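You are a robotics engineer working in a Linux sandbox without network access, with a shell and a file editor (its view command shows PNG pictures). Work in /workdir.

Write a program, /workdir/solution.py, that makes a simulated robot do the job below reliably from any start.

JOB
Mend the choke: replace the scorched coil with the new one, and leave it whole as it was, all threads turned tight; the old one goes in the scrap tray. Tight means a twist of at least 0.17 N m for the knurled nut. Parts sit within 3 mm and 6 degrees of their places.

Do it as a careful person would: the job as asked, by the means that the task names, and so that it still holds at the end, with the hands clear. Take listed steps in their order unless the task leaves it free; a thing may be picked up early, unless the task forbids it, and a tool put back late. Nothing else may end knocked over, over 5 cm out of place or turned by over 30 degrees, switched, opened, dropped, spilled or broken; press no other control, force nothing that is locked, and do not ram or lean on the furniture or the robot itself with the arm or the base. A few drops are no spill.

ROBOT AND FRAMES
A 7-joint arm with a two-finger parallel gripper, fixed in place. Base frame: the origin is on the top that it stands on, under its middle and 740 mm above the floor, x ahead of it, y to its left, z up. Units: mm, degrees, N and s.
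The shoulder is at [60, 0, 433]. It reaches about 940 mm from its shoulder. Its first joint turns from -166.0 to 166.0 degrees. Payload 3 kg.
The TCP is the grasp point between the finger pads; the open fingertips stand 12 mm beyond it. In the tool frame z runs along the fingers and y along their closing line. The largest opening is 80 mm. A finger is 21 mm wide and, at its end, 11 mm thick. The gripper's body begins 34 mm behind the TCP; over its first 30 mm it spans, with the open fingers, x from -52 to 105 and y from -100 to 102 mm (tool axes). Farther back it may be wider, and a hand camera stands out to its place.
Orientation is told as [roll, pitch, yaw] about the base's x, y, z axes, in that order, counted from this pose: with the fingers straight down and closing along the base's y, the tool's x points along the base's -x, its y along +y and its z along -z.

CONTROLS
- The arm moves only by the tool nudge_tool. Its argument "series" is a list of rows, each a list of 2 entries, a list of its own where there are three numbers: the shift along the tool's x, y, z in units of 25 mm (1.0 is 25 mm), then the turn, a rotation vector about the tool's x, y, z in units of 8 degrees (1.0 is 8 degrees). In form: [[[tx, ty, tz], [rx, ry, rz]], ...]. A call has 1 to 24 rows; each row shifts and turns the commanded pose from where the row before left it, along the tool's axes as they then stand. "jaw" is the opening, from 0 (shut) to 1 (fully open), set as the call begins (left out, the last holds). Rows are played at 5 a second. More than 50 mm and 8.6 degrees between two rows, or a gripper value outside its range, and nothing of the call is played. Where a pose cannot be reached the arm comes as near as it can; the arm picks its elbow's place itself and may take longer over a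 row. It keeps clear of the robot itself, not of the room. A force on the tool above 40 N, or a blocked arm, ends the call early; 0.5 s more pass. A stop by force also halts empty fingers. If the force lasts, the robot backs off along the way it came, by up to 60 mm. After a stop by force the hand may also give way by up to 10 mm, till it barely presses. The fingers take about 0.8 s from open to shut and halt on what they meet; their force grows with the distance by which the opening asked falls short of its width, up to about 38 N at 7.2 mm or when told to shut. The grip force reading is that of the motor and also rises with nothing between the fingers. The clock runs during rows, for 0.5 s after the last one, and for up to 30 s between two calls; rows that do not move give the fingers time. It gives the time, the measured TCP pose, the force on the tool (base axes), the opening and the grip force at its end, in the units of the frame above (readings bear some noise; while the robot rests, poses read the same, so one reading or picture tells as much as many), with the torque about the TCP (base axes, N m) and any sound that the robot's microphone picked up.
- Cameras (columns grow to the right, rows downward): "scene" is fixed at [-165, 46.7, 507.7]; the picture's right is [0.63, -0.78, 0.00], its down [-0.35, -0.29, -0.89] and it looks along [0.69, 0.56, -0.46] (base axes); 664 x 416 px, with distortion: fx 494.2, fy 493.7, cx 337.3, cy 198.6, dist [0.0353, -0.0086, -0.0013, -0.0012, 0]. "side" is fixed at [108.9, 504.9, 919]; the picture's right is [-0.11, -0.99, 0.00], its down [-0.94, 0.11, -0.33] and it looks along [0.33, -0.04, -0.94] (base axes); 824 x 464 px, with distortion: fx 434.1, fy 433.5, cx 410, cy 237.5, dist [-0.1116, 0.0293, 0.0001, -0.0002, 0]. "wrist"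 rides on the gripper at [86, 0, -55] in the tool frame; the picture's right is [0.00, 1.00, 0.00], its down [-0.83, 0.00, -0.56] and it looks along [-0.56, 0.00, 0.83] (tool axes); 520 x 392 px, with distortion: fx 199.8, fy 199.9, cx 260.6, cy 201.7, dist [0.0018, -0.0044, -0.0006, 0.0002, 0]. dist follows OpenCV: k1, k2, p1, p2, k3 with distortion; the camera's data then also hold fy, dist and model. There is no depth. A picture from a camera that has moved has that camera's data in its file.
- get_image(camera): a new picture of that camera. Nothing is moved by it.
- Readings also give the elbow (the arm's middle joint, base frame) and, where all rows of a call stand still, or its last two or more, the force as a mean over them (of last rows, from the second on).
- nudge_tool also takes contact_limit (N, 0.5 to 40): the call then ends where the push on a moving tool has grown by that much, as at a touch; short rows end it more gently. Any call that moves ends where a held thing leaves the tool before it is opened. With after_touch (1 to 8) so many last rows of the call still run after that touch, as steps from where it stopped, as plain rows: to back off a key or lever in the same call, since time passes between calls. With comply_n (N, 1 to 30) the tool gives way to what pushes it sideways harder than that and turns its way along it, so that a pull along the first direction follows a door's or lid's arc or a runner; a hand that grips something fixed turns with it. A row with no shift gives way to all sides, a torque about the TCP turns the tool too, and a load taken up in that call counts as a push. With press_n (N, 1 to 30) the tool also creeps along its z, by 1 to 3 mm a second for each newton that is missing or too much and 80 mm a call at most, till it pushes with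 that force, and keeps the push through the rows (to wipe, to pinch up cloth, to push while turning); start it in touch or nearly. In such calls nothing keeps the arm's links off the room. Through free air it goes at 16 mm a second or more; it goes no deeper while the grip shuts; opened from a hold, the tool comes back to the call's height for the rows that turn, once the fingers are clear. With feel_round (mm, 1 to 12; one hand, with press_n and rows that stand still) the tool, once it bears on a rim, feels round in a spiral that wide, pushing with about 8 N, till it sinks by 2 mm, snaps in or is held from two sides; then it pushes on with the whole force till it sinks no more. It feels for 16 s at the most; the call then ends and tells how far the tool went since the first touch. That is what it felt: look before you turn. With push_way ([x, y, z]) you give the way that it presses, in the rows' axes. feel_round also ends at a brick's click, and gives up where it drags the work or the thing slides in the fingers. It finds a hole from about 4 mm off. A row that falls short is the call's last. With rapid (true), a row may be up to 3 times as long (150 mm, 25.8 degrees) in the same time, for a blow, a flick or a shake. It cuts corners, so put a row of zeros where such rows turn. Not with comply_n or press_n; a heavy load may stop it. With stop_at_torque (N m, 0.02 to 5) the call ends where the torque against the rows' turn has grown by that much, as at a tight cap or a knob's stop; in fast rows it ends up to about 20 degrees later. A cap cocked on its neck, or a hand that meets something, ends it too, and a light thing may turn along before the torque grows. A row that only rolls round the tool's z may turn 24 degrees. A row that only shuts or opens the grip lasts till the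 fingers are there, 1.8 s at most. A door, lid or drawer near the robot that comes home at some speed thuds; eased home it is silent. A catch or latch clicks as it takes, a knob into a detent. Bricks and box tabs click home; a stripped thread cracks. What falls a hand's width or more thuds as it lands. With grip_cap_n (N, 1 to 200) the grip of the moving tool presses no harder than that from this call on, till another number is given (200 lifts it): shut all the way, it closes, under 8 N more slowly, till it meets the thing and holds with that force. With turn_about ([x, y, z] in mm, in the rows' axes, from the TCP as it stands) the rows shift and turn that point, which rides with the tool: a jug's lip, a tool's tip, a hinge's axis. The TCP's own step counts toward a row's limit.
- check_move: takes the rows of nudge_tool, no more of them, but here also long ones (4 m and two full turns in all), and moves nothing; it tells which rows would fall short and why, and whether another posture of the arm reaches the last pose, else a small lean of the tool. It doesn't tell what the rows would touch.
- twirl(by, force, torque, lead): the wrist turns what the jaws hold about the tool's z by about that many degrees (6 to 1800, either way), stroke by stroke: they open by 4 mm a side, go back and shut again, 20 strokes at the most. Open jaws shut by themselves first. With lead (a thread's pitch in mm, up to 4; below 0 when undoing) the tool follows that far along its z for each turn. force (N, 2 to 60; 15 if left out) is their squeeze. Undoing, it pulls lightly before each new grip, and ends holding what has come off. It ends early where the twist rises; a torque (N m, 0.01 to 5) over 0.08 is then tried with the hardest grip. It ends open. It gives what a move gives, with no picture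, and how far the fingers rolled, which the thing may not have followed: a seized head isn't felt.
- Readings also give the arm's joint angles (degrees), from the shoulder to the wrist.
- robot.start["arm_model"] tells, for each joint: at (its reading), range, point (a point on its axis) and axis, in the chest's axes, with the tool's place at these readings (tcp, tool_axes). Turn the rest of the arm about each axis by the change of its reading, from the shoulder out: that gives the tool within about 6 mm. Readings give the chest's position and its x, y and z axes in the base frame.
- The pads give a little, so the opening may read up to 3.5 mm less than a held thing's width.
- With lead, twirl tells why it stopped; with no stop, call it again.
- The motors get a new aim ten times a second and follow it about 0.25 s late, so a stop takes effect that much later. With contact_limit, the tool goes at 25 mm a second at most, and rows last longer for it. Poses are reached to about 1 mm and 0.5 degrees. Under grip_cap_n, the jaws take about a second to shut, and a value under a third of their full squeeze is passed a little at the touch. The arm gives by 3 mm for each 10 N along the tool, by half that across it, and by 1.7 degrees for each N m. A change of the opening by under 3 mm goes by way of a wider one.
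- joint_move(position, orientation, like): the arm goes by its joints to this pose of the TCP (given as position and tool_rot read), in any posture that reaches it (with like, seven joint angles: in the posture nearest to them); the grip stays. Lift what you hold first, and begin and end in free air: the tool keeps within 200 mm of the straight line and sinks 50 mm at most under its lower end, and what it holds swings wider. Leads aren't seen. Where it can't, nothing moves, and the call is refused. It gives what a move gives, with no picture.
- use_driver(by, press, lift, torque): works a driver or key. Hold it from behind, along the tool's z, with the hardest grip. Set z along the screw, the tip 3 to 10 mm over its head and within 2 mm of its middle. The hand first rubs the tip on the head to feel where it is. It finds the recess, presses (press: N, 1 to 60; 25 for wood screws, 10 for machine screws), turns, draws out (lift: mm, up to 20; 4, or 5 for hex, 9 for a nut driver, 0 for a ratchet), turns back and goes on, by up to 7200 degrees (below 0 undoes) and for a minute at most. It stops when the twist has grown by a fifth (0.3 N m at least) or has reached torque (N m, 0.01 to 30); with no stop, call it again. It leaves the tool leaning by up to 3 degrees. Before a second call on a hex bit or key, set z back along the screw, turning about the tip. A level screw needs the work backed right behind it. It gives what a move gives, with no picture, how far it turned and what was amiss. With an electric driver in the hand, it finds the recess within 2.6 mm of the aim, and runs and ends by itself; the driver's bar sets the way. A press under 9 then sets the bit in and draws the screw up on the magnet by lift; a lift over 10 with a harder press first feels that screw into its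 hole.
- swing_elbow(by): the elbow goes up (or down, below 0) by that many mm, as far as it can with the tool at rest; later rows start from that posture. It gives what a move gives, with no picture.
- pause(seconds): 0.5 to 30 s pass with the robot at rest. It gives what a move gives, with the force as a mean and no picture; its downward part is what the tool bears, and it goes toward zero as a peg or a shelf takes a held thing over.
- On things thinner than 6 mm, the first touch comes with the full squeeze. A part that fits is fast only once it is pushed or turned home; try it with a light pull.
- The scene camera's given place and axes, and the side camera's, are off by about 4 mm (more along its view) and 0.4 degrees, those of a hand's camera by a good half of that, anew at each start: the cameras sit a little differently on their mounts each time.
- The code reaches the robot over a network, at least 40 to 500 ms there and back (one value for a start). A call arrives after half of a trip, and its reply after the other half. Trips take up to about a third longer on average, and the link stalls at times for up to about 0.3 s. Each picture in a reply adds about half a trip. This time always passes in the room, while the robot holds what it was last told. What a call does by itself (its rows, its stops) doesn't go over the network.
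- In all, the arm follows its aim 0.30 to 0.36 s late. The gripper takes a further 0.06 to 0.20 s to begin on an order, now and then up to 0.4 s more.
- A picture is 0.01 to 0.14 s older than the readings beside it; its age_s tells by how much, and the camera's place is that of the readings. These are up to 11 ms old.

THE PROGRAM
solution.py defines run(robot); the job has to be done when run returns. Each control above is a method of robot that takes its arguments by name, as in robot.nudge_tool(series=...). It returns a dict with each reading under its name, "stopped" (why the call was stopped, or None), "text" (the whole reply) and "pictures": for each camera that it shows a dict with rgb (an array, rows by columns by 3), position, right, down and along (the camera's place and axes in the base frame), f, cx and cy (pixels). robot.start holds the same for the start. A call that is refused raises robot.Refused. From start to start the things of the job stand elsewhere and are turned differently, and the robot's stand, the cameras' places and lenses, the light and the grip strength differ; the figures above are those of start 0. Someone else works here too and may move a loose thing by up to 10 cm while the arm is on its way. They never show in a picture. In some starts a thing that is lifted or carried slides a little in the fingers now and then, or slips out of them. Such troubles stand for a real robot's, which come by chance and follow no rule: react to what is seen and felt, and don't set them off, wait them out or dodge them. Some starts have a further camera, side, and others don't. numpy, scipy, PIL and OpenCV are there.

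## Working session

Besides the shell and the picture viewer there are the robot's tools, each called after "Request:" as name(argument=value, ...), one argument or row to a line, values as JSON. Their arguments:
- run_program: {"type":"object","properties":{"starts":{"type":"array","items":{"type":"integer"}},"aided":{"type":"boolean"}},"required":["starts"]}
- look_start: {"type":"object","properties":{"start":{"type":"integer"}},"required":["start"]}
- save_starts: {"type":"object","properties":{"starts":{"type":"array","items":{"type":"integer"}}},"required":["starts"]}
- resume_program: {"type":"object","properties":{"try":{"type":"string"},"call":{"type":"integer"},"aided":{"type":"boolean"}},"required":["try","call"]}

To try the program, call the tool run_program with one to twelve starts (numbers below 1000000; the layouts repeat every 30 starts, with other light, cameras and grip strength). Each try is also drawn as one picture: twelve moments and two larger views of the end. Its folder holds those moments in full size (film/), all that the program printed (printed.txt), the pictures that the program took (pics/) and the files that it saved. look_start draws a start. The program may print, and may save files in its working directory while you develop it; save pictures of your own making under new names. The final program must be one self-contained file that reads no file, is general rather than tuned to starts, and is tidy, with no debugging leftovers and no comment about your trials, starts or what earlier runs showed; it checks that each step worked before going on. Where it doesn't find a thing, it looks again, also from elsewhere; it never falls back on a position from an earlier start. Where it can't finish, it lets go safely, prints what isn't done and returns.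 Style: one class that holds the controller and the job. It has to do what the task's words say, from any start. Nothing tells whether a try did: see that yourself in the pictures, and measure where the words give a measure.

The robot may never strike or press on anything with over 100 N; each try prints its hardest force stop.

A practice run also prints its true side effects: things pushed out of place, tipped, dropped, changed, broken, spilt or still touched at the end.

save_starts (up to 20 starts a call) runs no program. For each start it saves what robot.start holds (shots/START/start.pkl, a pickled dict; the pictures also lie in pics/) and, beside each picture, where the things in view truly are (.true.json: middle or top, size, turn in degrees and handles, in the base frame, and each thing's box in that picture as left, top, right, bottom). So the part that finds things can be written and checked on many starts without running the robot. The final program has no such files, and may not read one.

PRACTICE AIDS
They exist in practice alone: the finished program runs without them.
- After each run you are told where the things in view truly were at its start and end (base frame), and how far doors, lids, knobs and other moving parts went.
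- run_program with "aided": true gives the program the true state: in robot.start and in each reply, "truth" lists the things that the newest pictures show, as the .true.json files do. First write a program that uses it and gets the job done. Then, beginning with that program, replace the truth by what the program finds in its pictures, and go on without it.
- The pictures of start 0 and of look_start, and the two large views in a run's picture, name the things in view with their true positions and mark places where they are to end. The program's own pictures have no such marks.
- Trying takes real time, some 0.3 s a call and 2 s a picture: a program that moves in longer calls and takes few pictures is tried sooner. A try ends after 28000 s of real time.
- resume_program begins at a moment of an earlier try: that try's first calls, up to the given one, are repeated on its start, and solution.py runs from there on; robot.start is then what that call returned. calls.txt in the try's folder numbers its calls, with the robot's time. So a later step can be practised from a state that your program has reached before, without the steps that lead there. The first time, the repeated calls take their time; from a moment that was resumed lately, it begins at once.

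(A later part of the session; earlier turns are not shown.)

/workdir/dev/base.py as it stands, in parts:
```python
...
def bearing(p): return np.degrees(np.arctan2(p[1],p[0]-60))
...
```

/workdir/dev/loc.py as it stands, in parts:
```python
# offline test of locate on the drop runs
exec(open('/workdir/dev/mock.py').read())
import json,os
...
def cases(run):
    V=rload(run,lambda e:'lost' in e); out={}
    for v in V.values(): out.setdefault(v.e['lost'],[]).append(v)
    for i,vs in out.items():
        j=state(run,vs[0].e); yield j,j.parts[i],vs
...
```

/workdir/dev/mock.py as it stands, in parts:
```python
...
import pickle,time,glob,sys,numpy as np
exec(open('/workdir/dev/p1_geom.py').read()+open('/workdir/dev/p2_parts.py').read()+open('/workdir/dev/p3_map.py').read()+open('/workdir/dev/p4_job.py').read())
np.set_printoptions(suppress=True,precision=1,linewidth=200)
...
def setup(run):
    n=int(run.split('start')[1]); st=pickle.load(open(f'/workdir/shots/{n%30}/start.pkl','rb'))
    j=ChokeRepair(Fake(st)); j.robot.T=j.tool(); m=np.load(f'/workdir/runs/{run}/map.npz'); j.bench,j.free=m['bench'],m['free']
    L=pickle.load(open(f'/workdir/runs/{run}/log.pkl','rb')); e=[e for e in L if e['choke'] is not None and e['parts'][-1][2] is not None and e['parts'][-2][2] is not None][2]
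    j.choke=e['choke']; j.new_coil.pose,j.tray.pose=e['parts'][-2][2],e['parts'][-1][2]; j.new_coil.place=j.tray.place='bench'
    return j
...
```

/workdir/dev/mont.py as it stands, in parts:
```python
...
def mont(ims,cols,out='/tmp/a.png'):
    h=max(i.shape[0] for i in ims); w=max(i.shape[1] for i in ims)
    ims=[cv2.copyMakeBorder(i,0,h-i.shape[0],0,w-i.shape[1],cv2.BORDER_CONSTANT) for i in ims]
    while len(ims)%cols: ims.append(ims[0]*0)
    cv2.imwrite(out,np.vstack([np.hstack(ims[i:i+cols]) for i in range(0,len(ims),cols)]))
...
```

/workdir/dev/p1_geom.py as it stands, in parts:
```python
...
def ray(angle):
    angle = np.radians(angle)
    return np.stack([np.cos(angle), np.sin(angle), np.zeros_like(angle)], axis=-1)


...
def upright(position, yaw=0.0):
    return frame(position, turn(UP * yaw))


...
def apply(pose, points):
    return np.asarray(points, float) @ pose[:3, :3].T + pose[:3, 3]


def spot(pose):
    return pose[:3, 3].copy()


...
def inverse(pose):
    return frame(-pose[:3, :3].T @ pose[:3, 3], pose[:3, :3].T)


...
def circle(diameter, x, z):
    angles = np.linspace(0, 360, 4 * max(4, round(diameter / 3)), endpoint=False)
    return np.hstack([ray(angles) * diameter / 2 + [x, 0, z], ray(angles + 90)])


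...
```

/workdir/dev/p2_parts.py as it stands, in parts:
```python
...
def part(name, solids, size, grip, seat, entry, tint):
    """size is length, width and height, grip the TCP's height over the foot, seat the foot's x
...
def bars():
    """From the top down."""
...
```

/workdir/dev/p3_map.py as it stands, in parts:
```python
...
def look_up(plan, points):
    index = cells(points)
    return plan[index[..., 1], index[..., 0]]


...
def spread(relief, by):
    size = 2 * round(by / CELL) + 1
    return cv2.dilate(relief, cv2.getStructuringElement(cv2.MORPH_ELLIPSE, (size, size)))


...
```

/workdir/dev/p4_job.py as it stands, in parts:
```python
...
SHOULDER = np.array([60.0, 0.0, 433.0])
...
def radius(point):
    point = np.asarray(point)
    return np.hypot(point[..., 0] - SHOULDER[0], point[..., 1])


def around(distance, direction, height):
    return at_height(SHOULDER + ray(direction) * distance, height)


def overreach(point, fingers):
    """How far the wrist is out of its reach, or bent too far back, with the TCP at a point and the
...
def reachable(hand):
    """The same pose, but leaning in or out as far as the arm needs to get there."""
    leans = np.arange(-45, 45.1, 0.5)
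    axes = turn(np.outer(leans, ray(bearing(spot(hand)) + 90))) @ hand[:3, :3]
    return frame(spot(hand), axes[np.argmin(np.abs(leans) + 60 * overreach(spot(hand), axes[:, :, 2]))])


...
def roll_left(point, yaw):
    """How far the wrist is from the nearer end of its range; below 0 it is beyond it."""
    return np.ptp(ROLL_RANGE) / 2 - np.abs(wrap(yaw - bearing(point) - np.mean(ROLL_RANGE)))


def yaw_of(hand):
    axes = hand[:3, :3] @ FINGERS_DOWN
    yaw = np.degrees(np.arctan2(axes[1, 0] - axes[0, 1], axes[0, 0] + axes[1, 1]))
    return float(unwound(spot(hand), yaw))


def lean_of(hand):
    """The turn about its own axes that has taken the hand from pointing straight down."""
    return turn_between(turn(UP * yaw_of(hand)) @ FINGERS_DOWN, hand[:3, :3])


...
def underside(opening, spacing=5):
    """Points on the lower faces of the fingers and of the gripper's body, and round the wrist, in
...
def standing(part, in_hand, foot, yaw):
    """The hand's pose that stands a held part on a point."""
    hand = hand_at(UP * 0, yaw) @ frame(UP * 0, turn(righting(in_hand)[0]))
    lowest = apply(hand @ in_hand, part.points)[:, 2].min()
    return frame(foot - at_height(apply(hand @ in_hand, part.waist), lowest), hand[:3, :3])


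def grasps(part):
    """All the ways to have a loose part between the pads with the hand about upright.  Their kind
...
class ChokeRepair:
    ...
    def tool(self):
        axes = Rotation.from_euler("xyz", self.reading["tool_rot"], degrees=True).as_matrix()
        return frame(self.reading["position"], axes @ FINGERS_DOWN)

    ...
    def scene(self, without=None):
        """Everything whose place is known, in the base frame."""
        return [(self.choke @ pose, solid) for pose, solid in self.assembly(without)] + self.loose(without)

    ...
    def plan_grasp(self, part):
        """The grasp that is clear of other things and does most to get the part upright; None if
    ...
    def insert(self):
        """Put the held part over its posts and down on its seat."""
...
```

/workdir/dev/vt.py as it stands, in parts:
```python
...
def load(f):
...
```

```bash
cd /workdir; cat > dev/cases.py <<'E'
# offline: states from run logs, drawn as plans
exec(open('/workdir/dev/mock.py').read())
sys.path.insert(0,'/workdir/dev'); from mont import mont,lab
def state_at(run,n):
    j=setup(run); L=pickle.load(open(f'/workdir/runs/{run}/log.pkl','rb')); e=[e for e in L if e['n']>=n][0]
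    j.choke=e['choke']; j.reading=e; j.aim=j.tool()
    for p,(nm,pl,po,off) in zip(j.parts,e['parts']): p.name,p.place,p.pose,p.off=nm,pl,po,off
    return j
def plan_view(j,part=None,extra=(),size=420,centre=None,span=300):
    c=spot(j.choke)*[1,1,0] if centre is None else centre; k=size/2/span
    px=lambda P:np.int32(np.c_[(P[:,0]-c[0])*k+size/2,size/2-(P[:,1]-c[1])*k])
    x,y=np.meshgrid(np.arange(size),np.arange(size)); W=np.dstack([c[0]+(x-size/2)/k,c[1]-(y-size/2)/k,0*x])
    im=np.zeros((size,size,3),np.uint8); im[look_up(j.free,W)]=(70,70,70); im[look_up(j.bench,W)]+=np.uint8([0,60,0])
    im[np.abs(radius(W)-330)<1]=im[np.abs(radius(W)-750)<1]=(255,255,0)
    for po,so in sorted(j.scene(part),key=lambda t:apply(t[0],t[1].edges[:,:3])[:,2].max()):
        P=apply(po,so.edges[:,:3]); h=P[:,2].max(); cv2.fillConvexPoly(im,cv2.convexHull(px(P)),(0,int(min(255,2*h)),255))
    for p in j.parts:
        if p.park is not None: cv2.polylines(im,[cv2.convexHull(px(apply(p.park,p.points)))],True,(255,160,0)); cv2.putText(im,p.name[0],tuple(px(spot(p.park)[None])[0].tolist()),0,.4,(255,255,255))
    if part is not None: cv2.fillConvexPoly(im,cv2.convexHull(px(apply(part.pose,part.points))),(255,0,255))
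    for P in extra:
        for q in px(P): cv2.circle(im,tuple(q.tolist()),0,(255,255,255))
    return im
E
cat > /tmp/c1.py <<'E'
exec(open('/workdir/dev/cases.py').read())
ims=[]
for run,n,i in (('023_start1',130,4),('023_start3',497,0),('023_start3',341,3),('023_start4',150,4),('023_start7',300,9),('023_start27',135,2)):
    j=state_at(run,n); p=[p for p in j.parts if p.place=='lost']; p=p[0] if p else j.parts[i]
    if run=='023_start3' and n==497: p.pose=upright([473,317,0])
    if run=='023_start4': p.pose=upright([655,-68,0],14)
    print(run,p.name,spot(p.pose))
    ims.append(lab(plan_view(j,p,centre=spot(p.pose)),run))
mont(ims,3)
E
python3 /tmp/c1.py
```

```text
023_start1 iron yoke [514.9 440.2   0. ]
023_start3 knurled nut [473. 317.   0.]
023_start3 insulating bar [558.  302.3   0. ]
023_start4 iron yoke [655. -68.   0.]
023_start7 scorched coil [ 188.4 -106.3   25.4]
023_start27 clamp bar [278.3 394.4   0. ]
```

View /tmp/a.png

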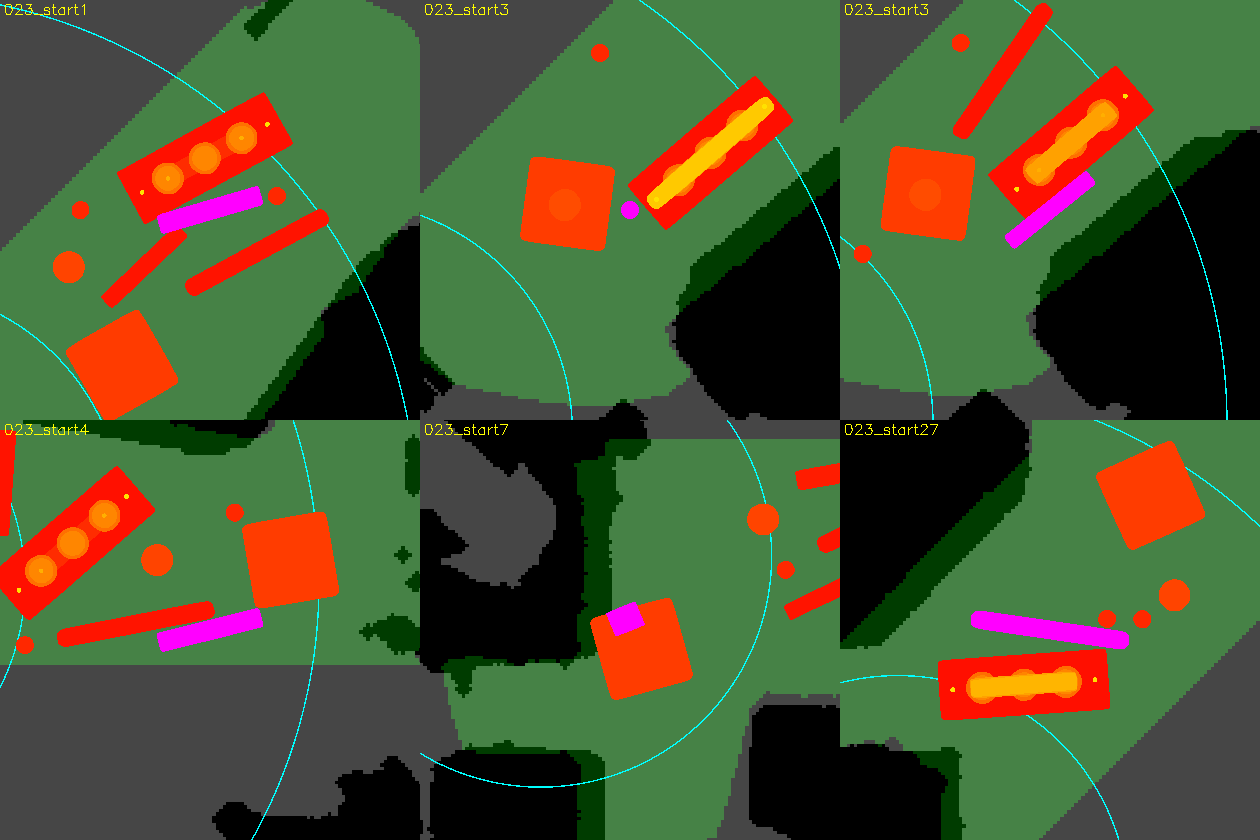

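```bash
cd /workdir; cat > /tmp/c2.py <<'E'
exec(open('/workdir/dev/cases.py').read())
for run,n,i in (('023_start3',497,0),('023_start3',341,3),('023_start1',130,4),('023_start27',135,2)):
    j=state_at(run,n); p=[p for p in j.parts if p.place=='lost']; p=p[0] if p else j.parts[i]
    if run=='023_start3' and n==497: p.pose=upright([473,317,0])
    relief=j.relief(p,0); R=[]
    for g in grasps(p):
        r=[]
        for m in (14,7):
            pts=apply(g.hand,underside(round(g.width)+m)); o=look_up(relief,pts)-pts[:,2]; r+=[o.max()+1.5-g.leeway,underside(round(g.width)+m)[o.argmax()]]
        R.append((max(r[2],0)+overreach(spot(g.hand),g.hand[:3,2])/3,g.kind,round(yaw_of(g.hand)),lean_of(g.hand).round(),round(r[0]),r[1],round(r[2]),r[3],round(float(overreach(spot(g.hand),g.hand[:3,2])))))
    print(run,p.name,len(R))
    for r in sorted(R,key=lambda r:r[0])[:6]: print('  ',*r[1:])
E
python3 /tmp/c2.py
```

```text
023_start3 knurled nut 242
   square 180 [ 0. 45. -0.] 2 [-40.  -56.8 -42. ] 2 [-40.  -56.8 -42. ] 30
   rough 180 [ 0. 45. -0.] 2 [-40.  -56.8 -42. ] 2 [-40.  -56.8 -42. ] 30
   square 180 [ 0. 30. -0.] 13 [ 70.  -13.1 -45. ] 13 [ 70.  -13.1 -45. ] 1
   rough 180 [ 0. 30. -0.] 13 [ 70.  -13.1 -45. ] 13 [ 70.  -13.1 -45. ] 1
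   square 165 [ 0. 45. -0.] 17 [-52.   17.5 -45. ] 17 [-52.   17.5 -45. ] 0
   rough 165 [ 0. 45. -0.] 17 [-52.   17.5 -45. ] 17 [-52.   17.5 -45. ] 0
023_start3 insulating bar 164
   square 39 [  0. -15.   0.] 25 [ -28. -104.  -33.] 25 [ -28. -104.  -33.] 0
   square 219 [-0. 15.  0.] 25 [ 28. 104. -33.] 25 [ 28. 104. -33.] 0
   rough 39 [  0. -15.   0.] 25 [ -28. -104.  -33.] 25 [ -28. -104.  -33.] 0
   rough 219 [ 0. 15. -0.] 25 [ 28. 104. -33.] 25 [ 28. 104. -33.] 0
   square 39 [  0. -30.   0.] 15 [ -18.7 -104.   -33. ] 15 [ -18.7 -104.   -33. ] 47
   rough 39 [  0. -30.   0.] 15 [ -18.7 -104.   -33. ] 15 [ -18.7 -104.   -33. ] 47
023_start1 iron yoke 218
   rough 16 [0. 0. 0.] 29 [  2.4  46.  -11. ] 29 [-13.   58.8 -22. ] 0
   rough 16 [0. 0. 0.] 29 [-12.  46. -11.] 29 [-13.   54.3 -22. ] 0
   usual 196 [0. 0. 0.] 29 [ 12. -46. -11.] 29 [ -8.7 -67.9 -22. ] 0
   usual 16 [ 0.  0. -0.] 29 [-12.  46. -11.] 29 [-13.   54.3 -22. ] 0
   square 196 [0. 0. 0.] 29 [-13.  -62.3 -22. ] 29 [-13.  -63.4 -22. ] 0
   square 196 [0. 0. 0.] 29 [ -4.3 -62.3 -22. ] 29 [ -8.7 -67.9 -22. ] 0
023_start27 clamp bar 218
   rough -8 [ 0. 30. -0.] 10 [ 6. 19. 12.] 10 [ 6.  19.2 12. ] 0
   square 172 [ -0. -30.  -0.] 10 [ -6. -19.  12.] 10 [ -6.  -19.2  12. ] 0
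   square -8 [-0. 30.  0.] 10 [ 6. 19. 12.] 10 [ 6.  19.2 12. ] 0
   rough 172 [ -0. -30.  -0.] 10 [ -6. -19.  12.] 10 [ -6.  -19.2  12. ] 0
   rough -8 [ 0. 45. -0.] 15 [-40.   52.1 -42. ] 15 [-40.   52.1 -42. ] 0
   square -8 [-0. 45.  0.] 15 [-40.   52.1 -42. ] 15 [-40.   52.1 -42. ] 0
```

```bash
cd /workdir; grep -n "FORCE\|passed its limit\|blocked" runs/023_start3/log.txt | sed 's/  */ /g' | cut -c1-330 | sed 's/(the readings.*stops so far/ stops/' ; grep -o "hardest at [0-9]* N" runs/0[12]*/log.txt | sort | uniq | awk '{print $1,$3}' | sed 's/runs.//; s/.log.txt:hardest//' | awk '{a[$1]=$2>a[$1]?$2:a[$1]} END {for (k in a) printf "%s:%s ",k,a[k]}'
```

```text
1021: #688 1935s n9 [552.9 -72.9 152. ] 14.6 e [-62.3 102.7 7. ] [ 3.5 -14.8 -0.2] F [-4.6 2.9 1.3] T-0.11 op 0.0 j3 123 jaw=0 STOP stopped in row 8: the force on the tool passed its limit at 40 N  stops: 1, the hardest at 40 N stopped in ro
1050: #704 1977s n8 [555.5 -80.8 151.1] 30.2 e [-46.8 86.3 6.1] [ 6. -11.1 0.4] F [-3. 3. 2.5] T0.09 op 0.3 j3 120 jaw=0 STOP stopped in row 8: the force on the tool passed its limit at 40 N  stops: 2, the hardest at 40 N stopped in row 8: t
1079: #720 2024s n8 [551.6 -73. 151.8] 14.8 e [-54.2 96.9 6.8] [ 2.9 -13.2 0. ] F [-4. 2.9 2.5] T0.09 op 0.1 j3 120 jaw=0 STOP stopped in row 8: the force on the tool passed its limit at 49 N  stops: 3, the hardest at 49 N stopped in row 8: 
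1108: #736 2067s n9 [544.6 -53.5 152.1] -14.8 e [-75.5 134.4 7.1] [ -4.7 -17.8 0.2] F [-0.1 0.9 -0.4] T-0.01 op 0.0 j3 121 jaw=0 STOP stopped in row 8: the arm was blocked (hand on something outside); the commanded pose is now the measured one the wrist leant on something, up to 130 N hardest press of base, trunk or arm so far: 
1137: #752 2109s n8 [554. -82. 150.5] 30.0 e [-47.8 85.8 5.5] [ 5.9 -11. 0.2] F [-2.4 2. 1.5] T-0.05 op 7.4 j3 120 jaw=0 STOP stopped in row 8: the force on the tool passed its limit at 40 N (the readings are from after the stop); the commanded pose is now the measured one hardest press of base, trunk or arm so far: 122 N stops 
1166: #768 2156s n9 [545.1 -53.4 152.1] -14.6 e [-70.5 129.4 7.1] [ -4.6 -17.8 0.3] F [-0.7 0.3 -0.2] T0.00 op 0.0 j3 121 jaw=0 STOP stopped in row 8: the arm was blocked (hand on something outside); the commanded pose is now the measured one the wrist leant on something, up to 129 N hardest press of base, trunk or arm so far: 1
1195: #784 2201s n8 [553.1 -85.2 150.7] 30.1 e [-44.9 79.5 5.7] [ 3.8 -10.8 1. ] F [-0.2 -0.4 -0.2] T-0.01 op 0.0 j3 119 jaw=0 STOP stopped in row 8: the force on the tool passed its limit at 95 N (the readings are from after the stop); the commanded pose is now the measured one the forearm leant on something, up to 35 N hardest
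1224: #800 2244s n8 [557.7 -78.9 151.9] 30.3 e [-50.2 91.2 6.9] [ 6.2 -11.7 0.5] F [-3.4 3. 1.1] T0.17 op 0.1 j3 120 jaw=0 STOP stopped in row 8: the force on the tool passed its limit at 44 N (the readings are from after the stop); the commanded pose is now the measured one hardest press of base, trunk or arm so far: 122 N stop
1253: #816 2292s n8 [528.2 -34.5 150.2] -29.4 e [-71. 129.9 5.2] [ -8.6 -15.5 0.5] F [ 0.6 -0.1 0.8] T-0.03 op 0.3 j3 121 jaw=0 STOP stopped in row 7: the arm was blocked (hand on something outside); the commanded pose is now the measured one the wrist leant on something, up to 137 N hardest press of base, trunk or arm so far: 1
1281: #831 2334s n8 [554. -83.7 150.8] 30.4 e [-44. 81.4 5.8] [ 4.4 -10.7 1.1] F [-0.7 1. 0.6] T0.03 op 0.0 j3 120 jaw=0 STOP stopped in row 8: the force on the tool passed its limit at 96 N (the readings are from after the stop); the commanded pose is now the measured one the forearm leant on something, up to 39 N hardest press
1310: #847 2380s n9 [541.2 -53.1 150.2] -14.5 e [-65.9 123.1 5.2] [ -4.4 -17. 0.4] F [-0.2 -0.8 0.8] T0.02 op 0.0 j3 121 jaw=0 STOP stopped in row 8: the arm was blocked (hand on something outside); the commanded pose is now the measured one the wrist leant on something, up to 125 N hardest press of base, trunk or arm so far: 12
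1339: #863 2421s n8 [554.6 -81.5 150.7] 30.2 e [-47.6 83. 5.7] [ 6. -11. 0.4] F [-1.2 0.9 0.3] T0.01 op 0.0 j3 120 jaw=0 STOP stopped in row 8: the force on the tool passed its limit at 40 N (the readings are from after the stop); the commanded pose is now the measured one hardest press of base, trunk or arm so far: 124 N stops 
1368: #879 2467s n9 [532.5 -44. 151. ] -14.9 e [-74.6 131.2 6. ] [ -4.4 -16.8 0. ] F [ 0.6 0.2 -0.1] T-0.02 op 0.0 j3 121 jaw=0 STOP stopped in row 8: the arm was blocked (hand on something outside); the commanded pose is now the measured one the wrist leant on something, up to 130 N hardest press of base, trunk or arm so far: 1
1397: #895 2508s n8 [548.4 -66.5 148.2] 135.2 e [-52.5 100.7 3.2] [-7.2 -7. 0.3] F [ 0.2 -0.7 0.4] T-0.01 op 0.0 j3 133 jaw=0 STOP stopped in row 8: the arm was blocked (hand on something outside); the commanded pose is now the measured one the wrist leant on something, up to 102 N hardest press of base, trunk or arm so far: 130
1404: #898 2513s n3 [547.1 -66.7 163.9] 153.9 e [-0.4 -0.1 -0.4] [-10.1 9.8 -37.8] F [0.3 0.4 0.3] T-0.02 op 40.0 j3 134 STOP stopped in row 2: the arm was blocked (hand on something outside); the commanded pose is now the measured one the wrist leant on something, up to 42 N hardest press of base, trunk or arm so far: 130 N sto
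1426: #911 2548s n8 [554.8 -80.6 151.4] 29.9 e [-47.5 86.5 6.4] [ 5.9 -10.7 -0. ] F [-1.8 2.4 0.9] T0.15 op 3.1 j3 120 jaw=0 STOP stopped in row 8: the force on the tool passed its limit at 40 N (the readings are from after the stop); the commanded pose is now the measured one hardest press of base, trunk or arm so far: 130 N st
1455: #927 2593s n8 [536.8 -46.1 152. ] -59.5 e [-68.7 125.8 7. ] [-15.8 -9.3 0.4] F [ 0.2 -0.2 0. ] T0.02 op 0.1 j3 120 jaw=0 STOP stopped in row 7: the force on the tool passed its limit at 40 N (the readings are from after the stop); the commanded pose is now the measured one the wrist leant on something, up to 82 N hardest p
1483: #942 2629s n8 [541.4 -57.5 150.6] 135.5 e [-65. 115. 5.6] [-7.4 -7. 0.5] F [ 0.1 0. -0.1] T-0.02 op 0.0 j3 133 jaw=0 STOP stopped in row 8: the arm was blocked (hand on something outside); the commanded pose is now the measured one the wrist leant on something, up to 102 N hardest press of base, trunk or arm so far: 130 N 
023_start7:40 020_start16:40 020_start26:40 020_start18:56 023_start1:40 020_start28:40 023_start3:96 
```

```bash
cd /workdir; cat > /tmp/j3.py <<'E'
import glob,re,numpy as np,pickle
for f in sorted(glob.glob('/workdir/runs/0[12][039]_*/log.txt')):
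    if f.split('/')[-2][:3] not in('019','020','023'): continue
    J=[(int(m[1]),int(m[2])) for m in re.finditer(r'#(\d+) .* j3 (-?\d+)',open(f).read())]
    a=np.array(J); a=a[a[:,0]>12]
    big=a[np.abs(a[:,1])>50]
    print(f.split('/')[-2],a[:,1].min(),a[:,1].max(),big[0] if len(big) else '',end=' | ')
E
python3 /tmp/j3.py; echo; grep -n " j3 " runs/023_start3/log.txt | awk '{for(i=1;i<=NF;i++) if($i=="j3") j=$(i+1); if ((j-l>12)||(l-j>12)) print; l=j}' | sed 's/  */ /g' | cut -c1-150 | head -30
```

```text
019_start11 -62 16 [ 21 -55] | 019_start12 -68 22 [ 22 -54] | 019_start14 -78 49 [ 21 -55] | 019_start15 -75 9 [ 21 -51] | 019_start16 -43 7  | 019_start17 -67 28 [ 16 -55] | 019_start19 -73 71 [ 21 -61] | 019_start20 -71 49 [ 22 -58] | 019_start6 -66 9 [ 21 -52] | 019_start9 -60 4 [ 22 -57] | 020_start11 -62 51 [ 21 -56] | 020_start13 -114 25 [ 21 -58] | 020_start16 -73 55 [ 24 -54] | 020_start18 -65 13 [ 22 -58] | 020_start21 -65 116 [ 21 -56] | 020_start22 -64 29 [ 22 -58] | 020_start23 -67 12 [ 21 -55] | 020_start24 -76 49 [ 21 -52] | 020_start25 -82 31 [ 19 -51] | 020_start26 -118 29 [ 21 -58] | 020_start28 -64 29 [ 20 -55] | 020_start29 -66 68 [ 21 -54] | 023_start0 -64 48 [ 22 -57] | 023_start1 -71 55 [ 21 -52] | 023_start10 -62 26 [ 33 -55] | 023_start12 -69 33 [ 22 -55] | 023_start19 -73 120 [ 21 -61] | 023_start2 -66 43 [ 19 -52] | 023_start27 -54 28 [ 44 -52] | 023_start3 -79 165 [ 21 -57] | 023_start4 -67 26 [ 44 -60] | 023_start5 -77 17 [ 21 -54] | 023_start7 -58 45 [ 24 -56] | 023_start8 -109 15 [ 21 -55] | 
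11: #8 11s n4 [346.1 294.3 390.5] 135.9 e [1. 0.2 0.4] [-0.2 -0.2 0.3] F [ 0.4 0.7 -0.5] T-0.04 op 79.9 j3 -25 
14: #11 15s n4 [345.8 294.7 390. ] 225.9 e [0.4 0.6 0. ] [-0.3 -0.2 0.1] F [-0.4 -0.1 0.1] T-0.03 op 79.9 j3 -40 
30: #18 43s n4 [615.5 455.6 175.3] 130.4 e [-1. 0. -0.] [ 0.1 0. -0.4] F [-0.5 -0.3 0. ] T-0.01 op 79.9 j3 -47 
61: #37 79s n6 [586.9 399. 329. ] 40.5 e [-0.5 -0.3 -1. ] [-0. -0. 0.1] F [-0.2 -0.7 0.5] T0.01 op 43.5 j3 -70 
92: #51 105s n12 [587.3 397.9 174.2] -60.9 e [-0.4 -0.7 -0.8] [-0.1 0.2 -0.3] F [ 0.5 -0.8 1.3] T0.03 op 79.7 j3 -67 
99: #56 118s n15 [510.7 332.6 116.9] 238.4 e [ 0.1 0. -0.4] [-0.2 -0.3 -0. ] F [2.2 2.3 0.3] T-0.01 op 23.6 j3 -7 jaw=0 
100: #57 123s n14 [510.4 332. 117.4] -61.6 e [-0.2 -0.6 0.1] [ 0. -0.2 -0.4] F [ 0.3 0.1 -0.1] T-0.01 op 36.7 j3 -52 jaw=0.45 
101: #58 127s n15 [510.6 332.2 118.4] 238.4 e [ 0. -0.4 0.2] [ 0.1 0.1 -0. ] F [ 2.4 -1. 0.7] T-0.04 op 23.4 j3 -1 jaw=0 
102: #59 131s n14 [510.2 332. 117.7] -61.6 e [-0.4 -0.6 -0.5] [ 0.1 -0.2 -0.4] F [-0.3 0.2 -0.6] T0.02 op 36.7 j3 -48 jaw=0.45 
103: #60 136s n15 [510.5 332.2 118.6] 238.4 e [-0.1 -0.4 -0.4] [0.1 0. 0.2] F [ 0.8 -2.7 0.2] T-0.04 op 23.9 j3 5 jaw=0 
104: #61 140s n14 [510.7 332.1 118.6] -61.6 e [ 0.1 -0.5 -0.4] [-0. 0.1 -0.2] F [ 0.5 -0.3 -0.4] T-0.03 op 36.8 j3 -46 jaw=0.45 
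105: #62 144s n15 [510.2 332.2 119.6] 238.4 e [-0.4 -0.4 -0.2] [ 0.1 0.1 -0. ] F [ 1.2 -0.2 0.6] T0.02 op 23.9 j3 6 jaw=0 
106: #63 148s n14 [510.2 332.3 119.6] -61.6 e [-0.4 -0.3 -0.2] [ 0. -0.2 -0.2] F [ 0.8 -0.2 0. ] T0.01 op 36.6 j3 -44 jaw=0.45 
107: #64 153s n15 [510.3 332.3 120.6] 238.4 e [-0.3 -0.3 -0.1] [-0. -0. -0.] F [ 0.4 -0.1 -0.4] T0.00 op 23.4 j3 7 jaw=0 
108: #65 157s n14 [510.2 332.1 120.3] -61.6 e [-0.4 -0.5 -0.4] [ 0.1 0. -0.2] F [1. 0.4 0.6] T0.02 op 36.3 j3 -45 jaw=0.45 
109: #66 162s n15 [510.3 332.2 121. ] 238.4 e [-0.3 -0.4 -0.5] [ 0.1 -0.1 0.1] F [0.5 0.1 0.7] T0.00 op 23.7 j3 7 jaw=0 
110: #67 166s n14 [510.1 332.5 121. ] -61.6 e [-0.5 -0.1 -0.5] [ 0.1 0. -0.5] F [ 0. -0.1 0.2] T0.03 op 36.6 j3 -45 jaw=0.45 
111: #68 170s n15 [510.3 332.1 122.3] 238.4 e [-0.3 -0.5 -0. ] [ 0. -0.1 -0.1] F [ 0.5 -1.1 0.7] T0.00 op 23.7 j3 6 jaw=0 
112: #69 174s n14 [510.4 332. 121.7] -61.6 e [-0.2 -0.6 -0.6] [-0.1 0. -0.1] F [ 0.3 -0.1 -0.3] T0.01 op 36.5 j3 -45 jaw=0.45 
113: #70 179s n15 [510.4 332.4 122.2] 238.4 e [-0.2 -0.2 -0.3] [ 0.3 0.1 -0. ] F [0.2 0.1 0.3] T0.02 op 23.6 j3 7 jaw=0 
118: #74 187s n11 [289.1 239.2 57.3] 223.4 e [-0.9 -0.8 -0.2] [-0.1 -0.1 0.4] F [-0.4 -0.2 -0.4] T0.00 op 23.6 j3 -5 
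123: #77 194s n4 [289.6 238.4 158.8] 223.8 e [-0.6 -1.2 -1.2] [ 0.1 -0.1 -0.5] F [-0.5 -0.3 0.1] T0.00 op 37.7 j3 9 
124: #78 198s n12 [290.6 238.7 160.4] -51.9 e [0.9 0.1 1.4] [ 0.2 0. -0.3] F [ 0.1 -0.6 -0.4] T0.01 op 37.7 j3 -36 
131: #83 212s n15 [665.3 465. 117.5] 239.6 e [-0. -0.5 0.2] [ 0.1 0. -0.2] F [-6.5 -4.3 2.4] T-0.05 op 23.5 j3 17 jaw=0 
132: #84 216s n14 [666.3 466. 118.1] -60.4 e [1. 0.5 0.8] [ 0.4 0.1 -0.4] F [-0.5 0.3 0.7] T0.04 op 36.4 j3 -28 jaw=0.45 
133: #85 221s n15 [665.3 465. 118.5] 239.6 e [-0. -0.5 0.3] [ 0.2 -0. 0.2] F [-6. -3.7 1.6] T0.01 op 23.6 j3 18 jaw=0 
134: #86 225s n14 [665.6 466. 118.4] -60.4 e [0.3 0.5 0.2] [ 0.4 0.1 -0.1] F [0.6 0.2 0. ] T0.02 op 36.7 j3 -28 jaw=0.45 
135: #87 230s n15 [665.4 465.4 119.3] 239.6 e [ 0.1 -0.1 0.3] [0.1 0. 0.1] F [-6.2 -3.1 1.8] T-0.01 op 23.5 j3 19 jaw=0 
136: #88 234s n14 [665.5 466.4 119.5] -60.4 e [0.2 0.9 0.5] [ 0.5 0.1 -0.5] F [ 0.1 0.5 -0.8] T0.02 op 36.7 j3 -27 jaw=0.45 
137: #89 239s n15 [665.7 465.6 120.2] 239.6 e [0.4 0.1 0.4] [ 0.1 -0.1 0.4] F [-3. -3.2 1.5] T-0.02 op 23.6 j3 19 jaw=0 
```

```bash
cd /workdir; cat > /tmp/j4.py <<'E'
exec(open('/workdir/dev/mock.py').read())
for f in sorted(glob.glob('/workdir/runs/02[03]_*/log.pkl')):
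    L=pickle.load(open(f,'rb'))[3:]
    S=np.array([[e['n'],(np.array(e['elbow'])-SHOULDER)@ray(bearing(e['position'])+90),e['elbow'][2],*e['joint angles']] for e in L])
    print(f.split('/')[-2],'side',S[:,1].min().round(),S[:,1].max().round(),'z',S[:,2].min(),'J5',S[:,7].min(),S[:,7].max())
    if 'start3/' in f: print(S[-150::9].round())
E
python3 /tmp/j4.py
```

```text
020_start11 side -122.0 214.0 z 492.5 J5 -41.8 68.6
020_start13 side -92.0 212.0 z 533.6 J5 -26.3 70.5
020_start16 side -166.0 215.0 z 470.0 J5 -45.4 68.1
020_start18 side -88.0 213.0 z 498.0 J5 -18.1 69.7
020_start21 side -270.0 227.0 z 480.0 J5 -95.9 71.2
020_start22 side -85.0 212.0 z 504.8 J5 -33.1 70.2
020_start23 side -95.0 207.0 z 498.6 J5 -20.5 67.3
020_start24 side -145.0 231.0 z 496.8 J5 -77.9 72.0
020_start25 side -98.0 163.0 z 465.3 J5 -27.7 64.9
020_start26 side -91.0 219.0 z 522.6 J5 -19.2 70.0
020_start28 side -86.0 219.0 z 480.8 J5 -29.6 69.6
020_start29 side -203.0 225.0 z 476.0 J5 -77.5 70.8
023_start0 side -145.0 223.0 z 488.7 J5 -51.1 71.1
023_start1 side -169.0 207.0 z 473.8 J5 -55.0 66.2
023_start10 side -84.0 192.0 z 463.0 J5 -36.6 67.8
023_start12 side -99.0 164.0 z 446.2 J5 -49.1 61.3
023_start19 side -233.0 211.0 z 479.0 J5 -74.9 79.8
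023_start2 side -95.0 211.0 z 475.6 J5 -30.8 74.1
023_start27 side -118.0 170.0 z 528.0 J5 -28.8 65.4
023_start3 side -194.0 284.0 z 490.4 J5 -46.7 84.8
[[ 384.  -29.  666.   25.   30.   11.  121.  -11.   30.  -88.]
 [ 429.   69.  725.   68.   14.  -39.  156.   35.   16.  -30.]
 [ 478.   -8.  674.   32.   28.    4.  125.   -4.   28. -182.]
 [ 522.   29.  689.   50.   24.  -12.  134.   11.   24. -102.]
 [ 547.  170.  647.   96.   39.  -54.  131.   56.   38.  -43.]
 [ 572.  209.  616.  104.   48.  -62.  129.   66.   46.   42.]
 [ 597.   75.  687.   70.   26.  -29.  134.   28.   26.   65.]
 [ 623.   97.  678. -103.  -29.  144.  132.   36.   28.  -30.]
 [ 648.   74.  731.  -47.  -12.  130.  162.   43.   14. -126.]
 [ 675.   43.  691. -122.  -24.  163.  134.   18.   24. -198.]
 [ 709.  279.  580.  -70.  -58.  105.  148.   84.   56.   32.]
 [ 744.  220.  649.  -77.  -42.  110.  149.   74.   41.  -55.]
 [ 779.  168.  686.  -84.  -31.  117.  150.   64.   31. -140.]
 [ 814.   64.  721. -114.  -15.  142.  154.   34.   17. -210.]
 [ 852.  252.  616.  -72.  -50.  107.  149.   79.   48.   34.]
 [ 887.  225.  646.  -76.  -43.  110.  149.   74.   41.  -55.]
 [ 922.  254.  616.  -73.  -50.  107.  149.   80.   49. -147.]]
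023_start4 side -102.0 153.0 z 587.6 J5 -24.6 70.6
023_start5 side -94.0 237.0 z 496.2 J5 -19.3 74.2
023_start7 side -91.0 191.0 z 540.1 J5 -34.1 62.4
023_start8 side -85.0 233.0 z 447.9 J5 -17.5 74.7
```

```bash
cd /workdir; cat > /tmp/c3.py <<'E'
exec(open('/workdir/dev/cases.py').read())
j=state_at('023_start7',225); coil=j.coils[1]; j.in_hand=inverse(coil.grip)
middle=spot(j.tray.pose); foot=around(np.clip(300, radius(middle), radius(middle) + 18), bearing(middle), 4); print(middle,foot)
relief = spread(j.relief(j.tray), 15)
for yaw in 5.2+np.arange(-150,210,15):
    if roll_left(foot,yaw)>10:
        h=reachable(standing(coil,j.in_hand,foot,yaw)); P=apply(h,underside(58,10)); o=look_up(relief,P)-P[:,2]
        print(round(yaw),lean_of(h),round(o.max()),underside(58,10)[o.argmax()],P[o.argmax()])
j=state_at('023_start4',150); p=j.bars[2]; p.pose=upright([654.3,-68.3,0],14); p.place='lost'
g=j.plan_grasp(p); print(g.kind,lean_of(g.hand),spot(g.hand)); ih=inverse(g.hand)@g.pose; p.place='hand'
im=plan_view(j,p,[apply(g.hand,underside(40,10))],size=700,span=450,centre=np.array([500,100,0])); cv2.imwrite('/tmp/a.png',im)
E
python3 /tmp/c3.py
```

```text
[ 203.7 -135.4    0. ] [ 216.8 -147.7    4. ]
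-130 [2.5 0.2 0. ] 52 [-12. -55. -11.] [ 167.2 -122.1   53.4]
-115 [2.4 0.8 0. ] 52 [-12. -55. -11.] [ 162.2 -135.9   53.1]
-100 [ 2.1  1.4 -0. ] 52 [ 12. -55. -11.] [ 165.  -126.9   53.3]
-85 [ 1.7  1.9 -0. ] 41 [ 13.  -60.4 -22. ] [ 156.2 -140.9   64.1]
-70 [ 1.1  2.2 -0. ] 30 [ 28.  -56.7 -33. ] [ 154.9 -142.    75.2]
-55 [ 0.5  2.4 -0. ] 21 [ 40. -54. -42.] [ 151.  -147.4   84.1]
-40 [-0.2  2.5 -0. ] 18 [ 51.2 -26.2 -45. ] [ 162.1 -136.4   87.1]
-25 [-0.8  2.4 -0. ] 18 [ 60.6 -26.2 -45. ] [ 152.2 -147.5   87.1]
-10 [-1.4  2.1 -0. ] 18 [ 70.   -8.8 -45. ] [ 147.8 -145.8   87.3]
5 [-1.9  1.7 -0. ] 20 [ 40.  54. -42.] [173.4 -98.8  84.9]
20 [-2.2  1.1 -0. ] 39 [ 13.  85. -22.] [176.  -73.1  65.6]
35 [-2.4  0.5 -0. ] 40 [ 13.   60.4 -22. ] [ 172.1 -106.5   64.7]
50 [-2.5 -0.2 -0. ] 52 [ 12.  55. -11.] [ 167.2 -122.1   53.4]
65 [-2.4 -0.8 -0. ] 52 [ 12.  55. -11.] [ 162.2 -135.9   53.1]
80 [-2.1 -1.4 -0. ] 52 [-12.  55. -11.] [ 165.  -126.9   53.3]
95 [-1.7 -1.9 -0. ] 41 [-13.   60.4 -22. ] [ 156.2 -140.9   64.1]
110 [-1.1 -2.2 -0. ] 30 [-28.   56.7 -33. ] [ 154.9 -142.    75.2]
125 [-0.5 -2.4  0. ] 21 [-40.  54. -42.] [ 151.  -147.4   84.1]
140 [ 0.2 -2.5  0. ] 18 [-52.   26.2 -45. ] [ 161.5 -136.    87.2]
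square [ -0. -30.  -0.] [684.9 -60.7  18.1]
```

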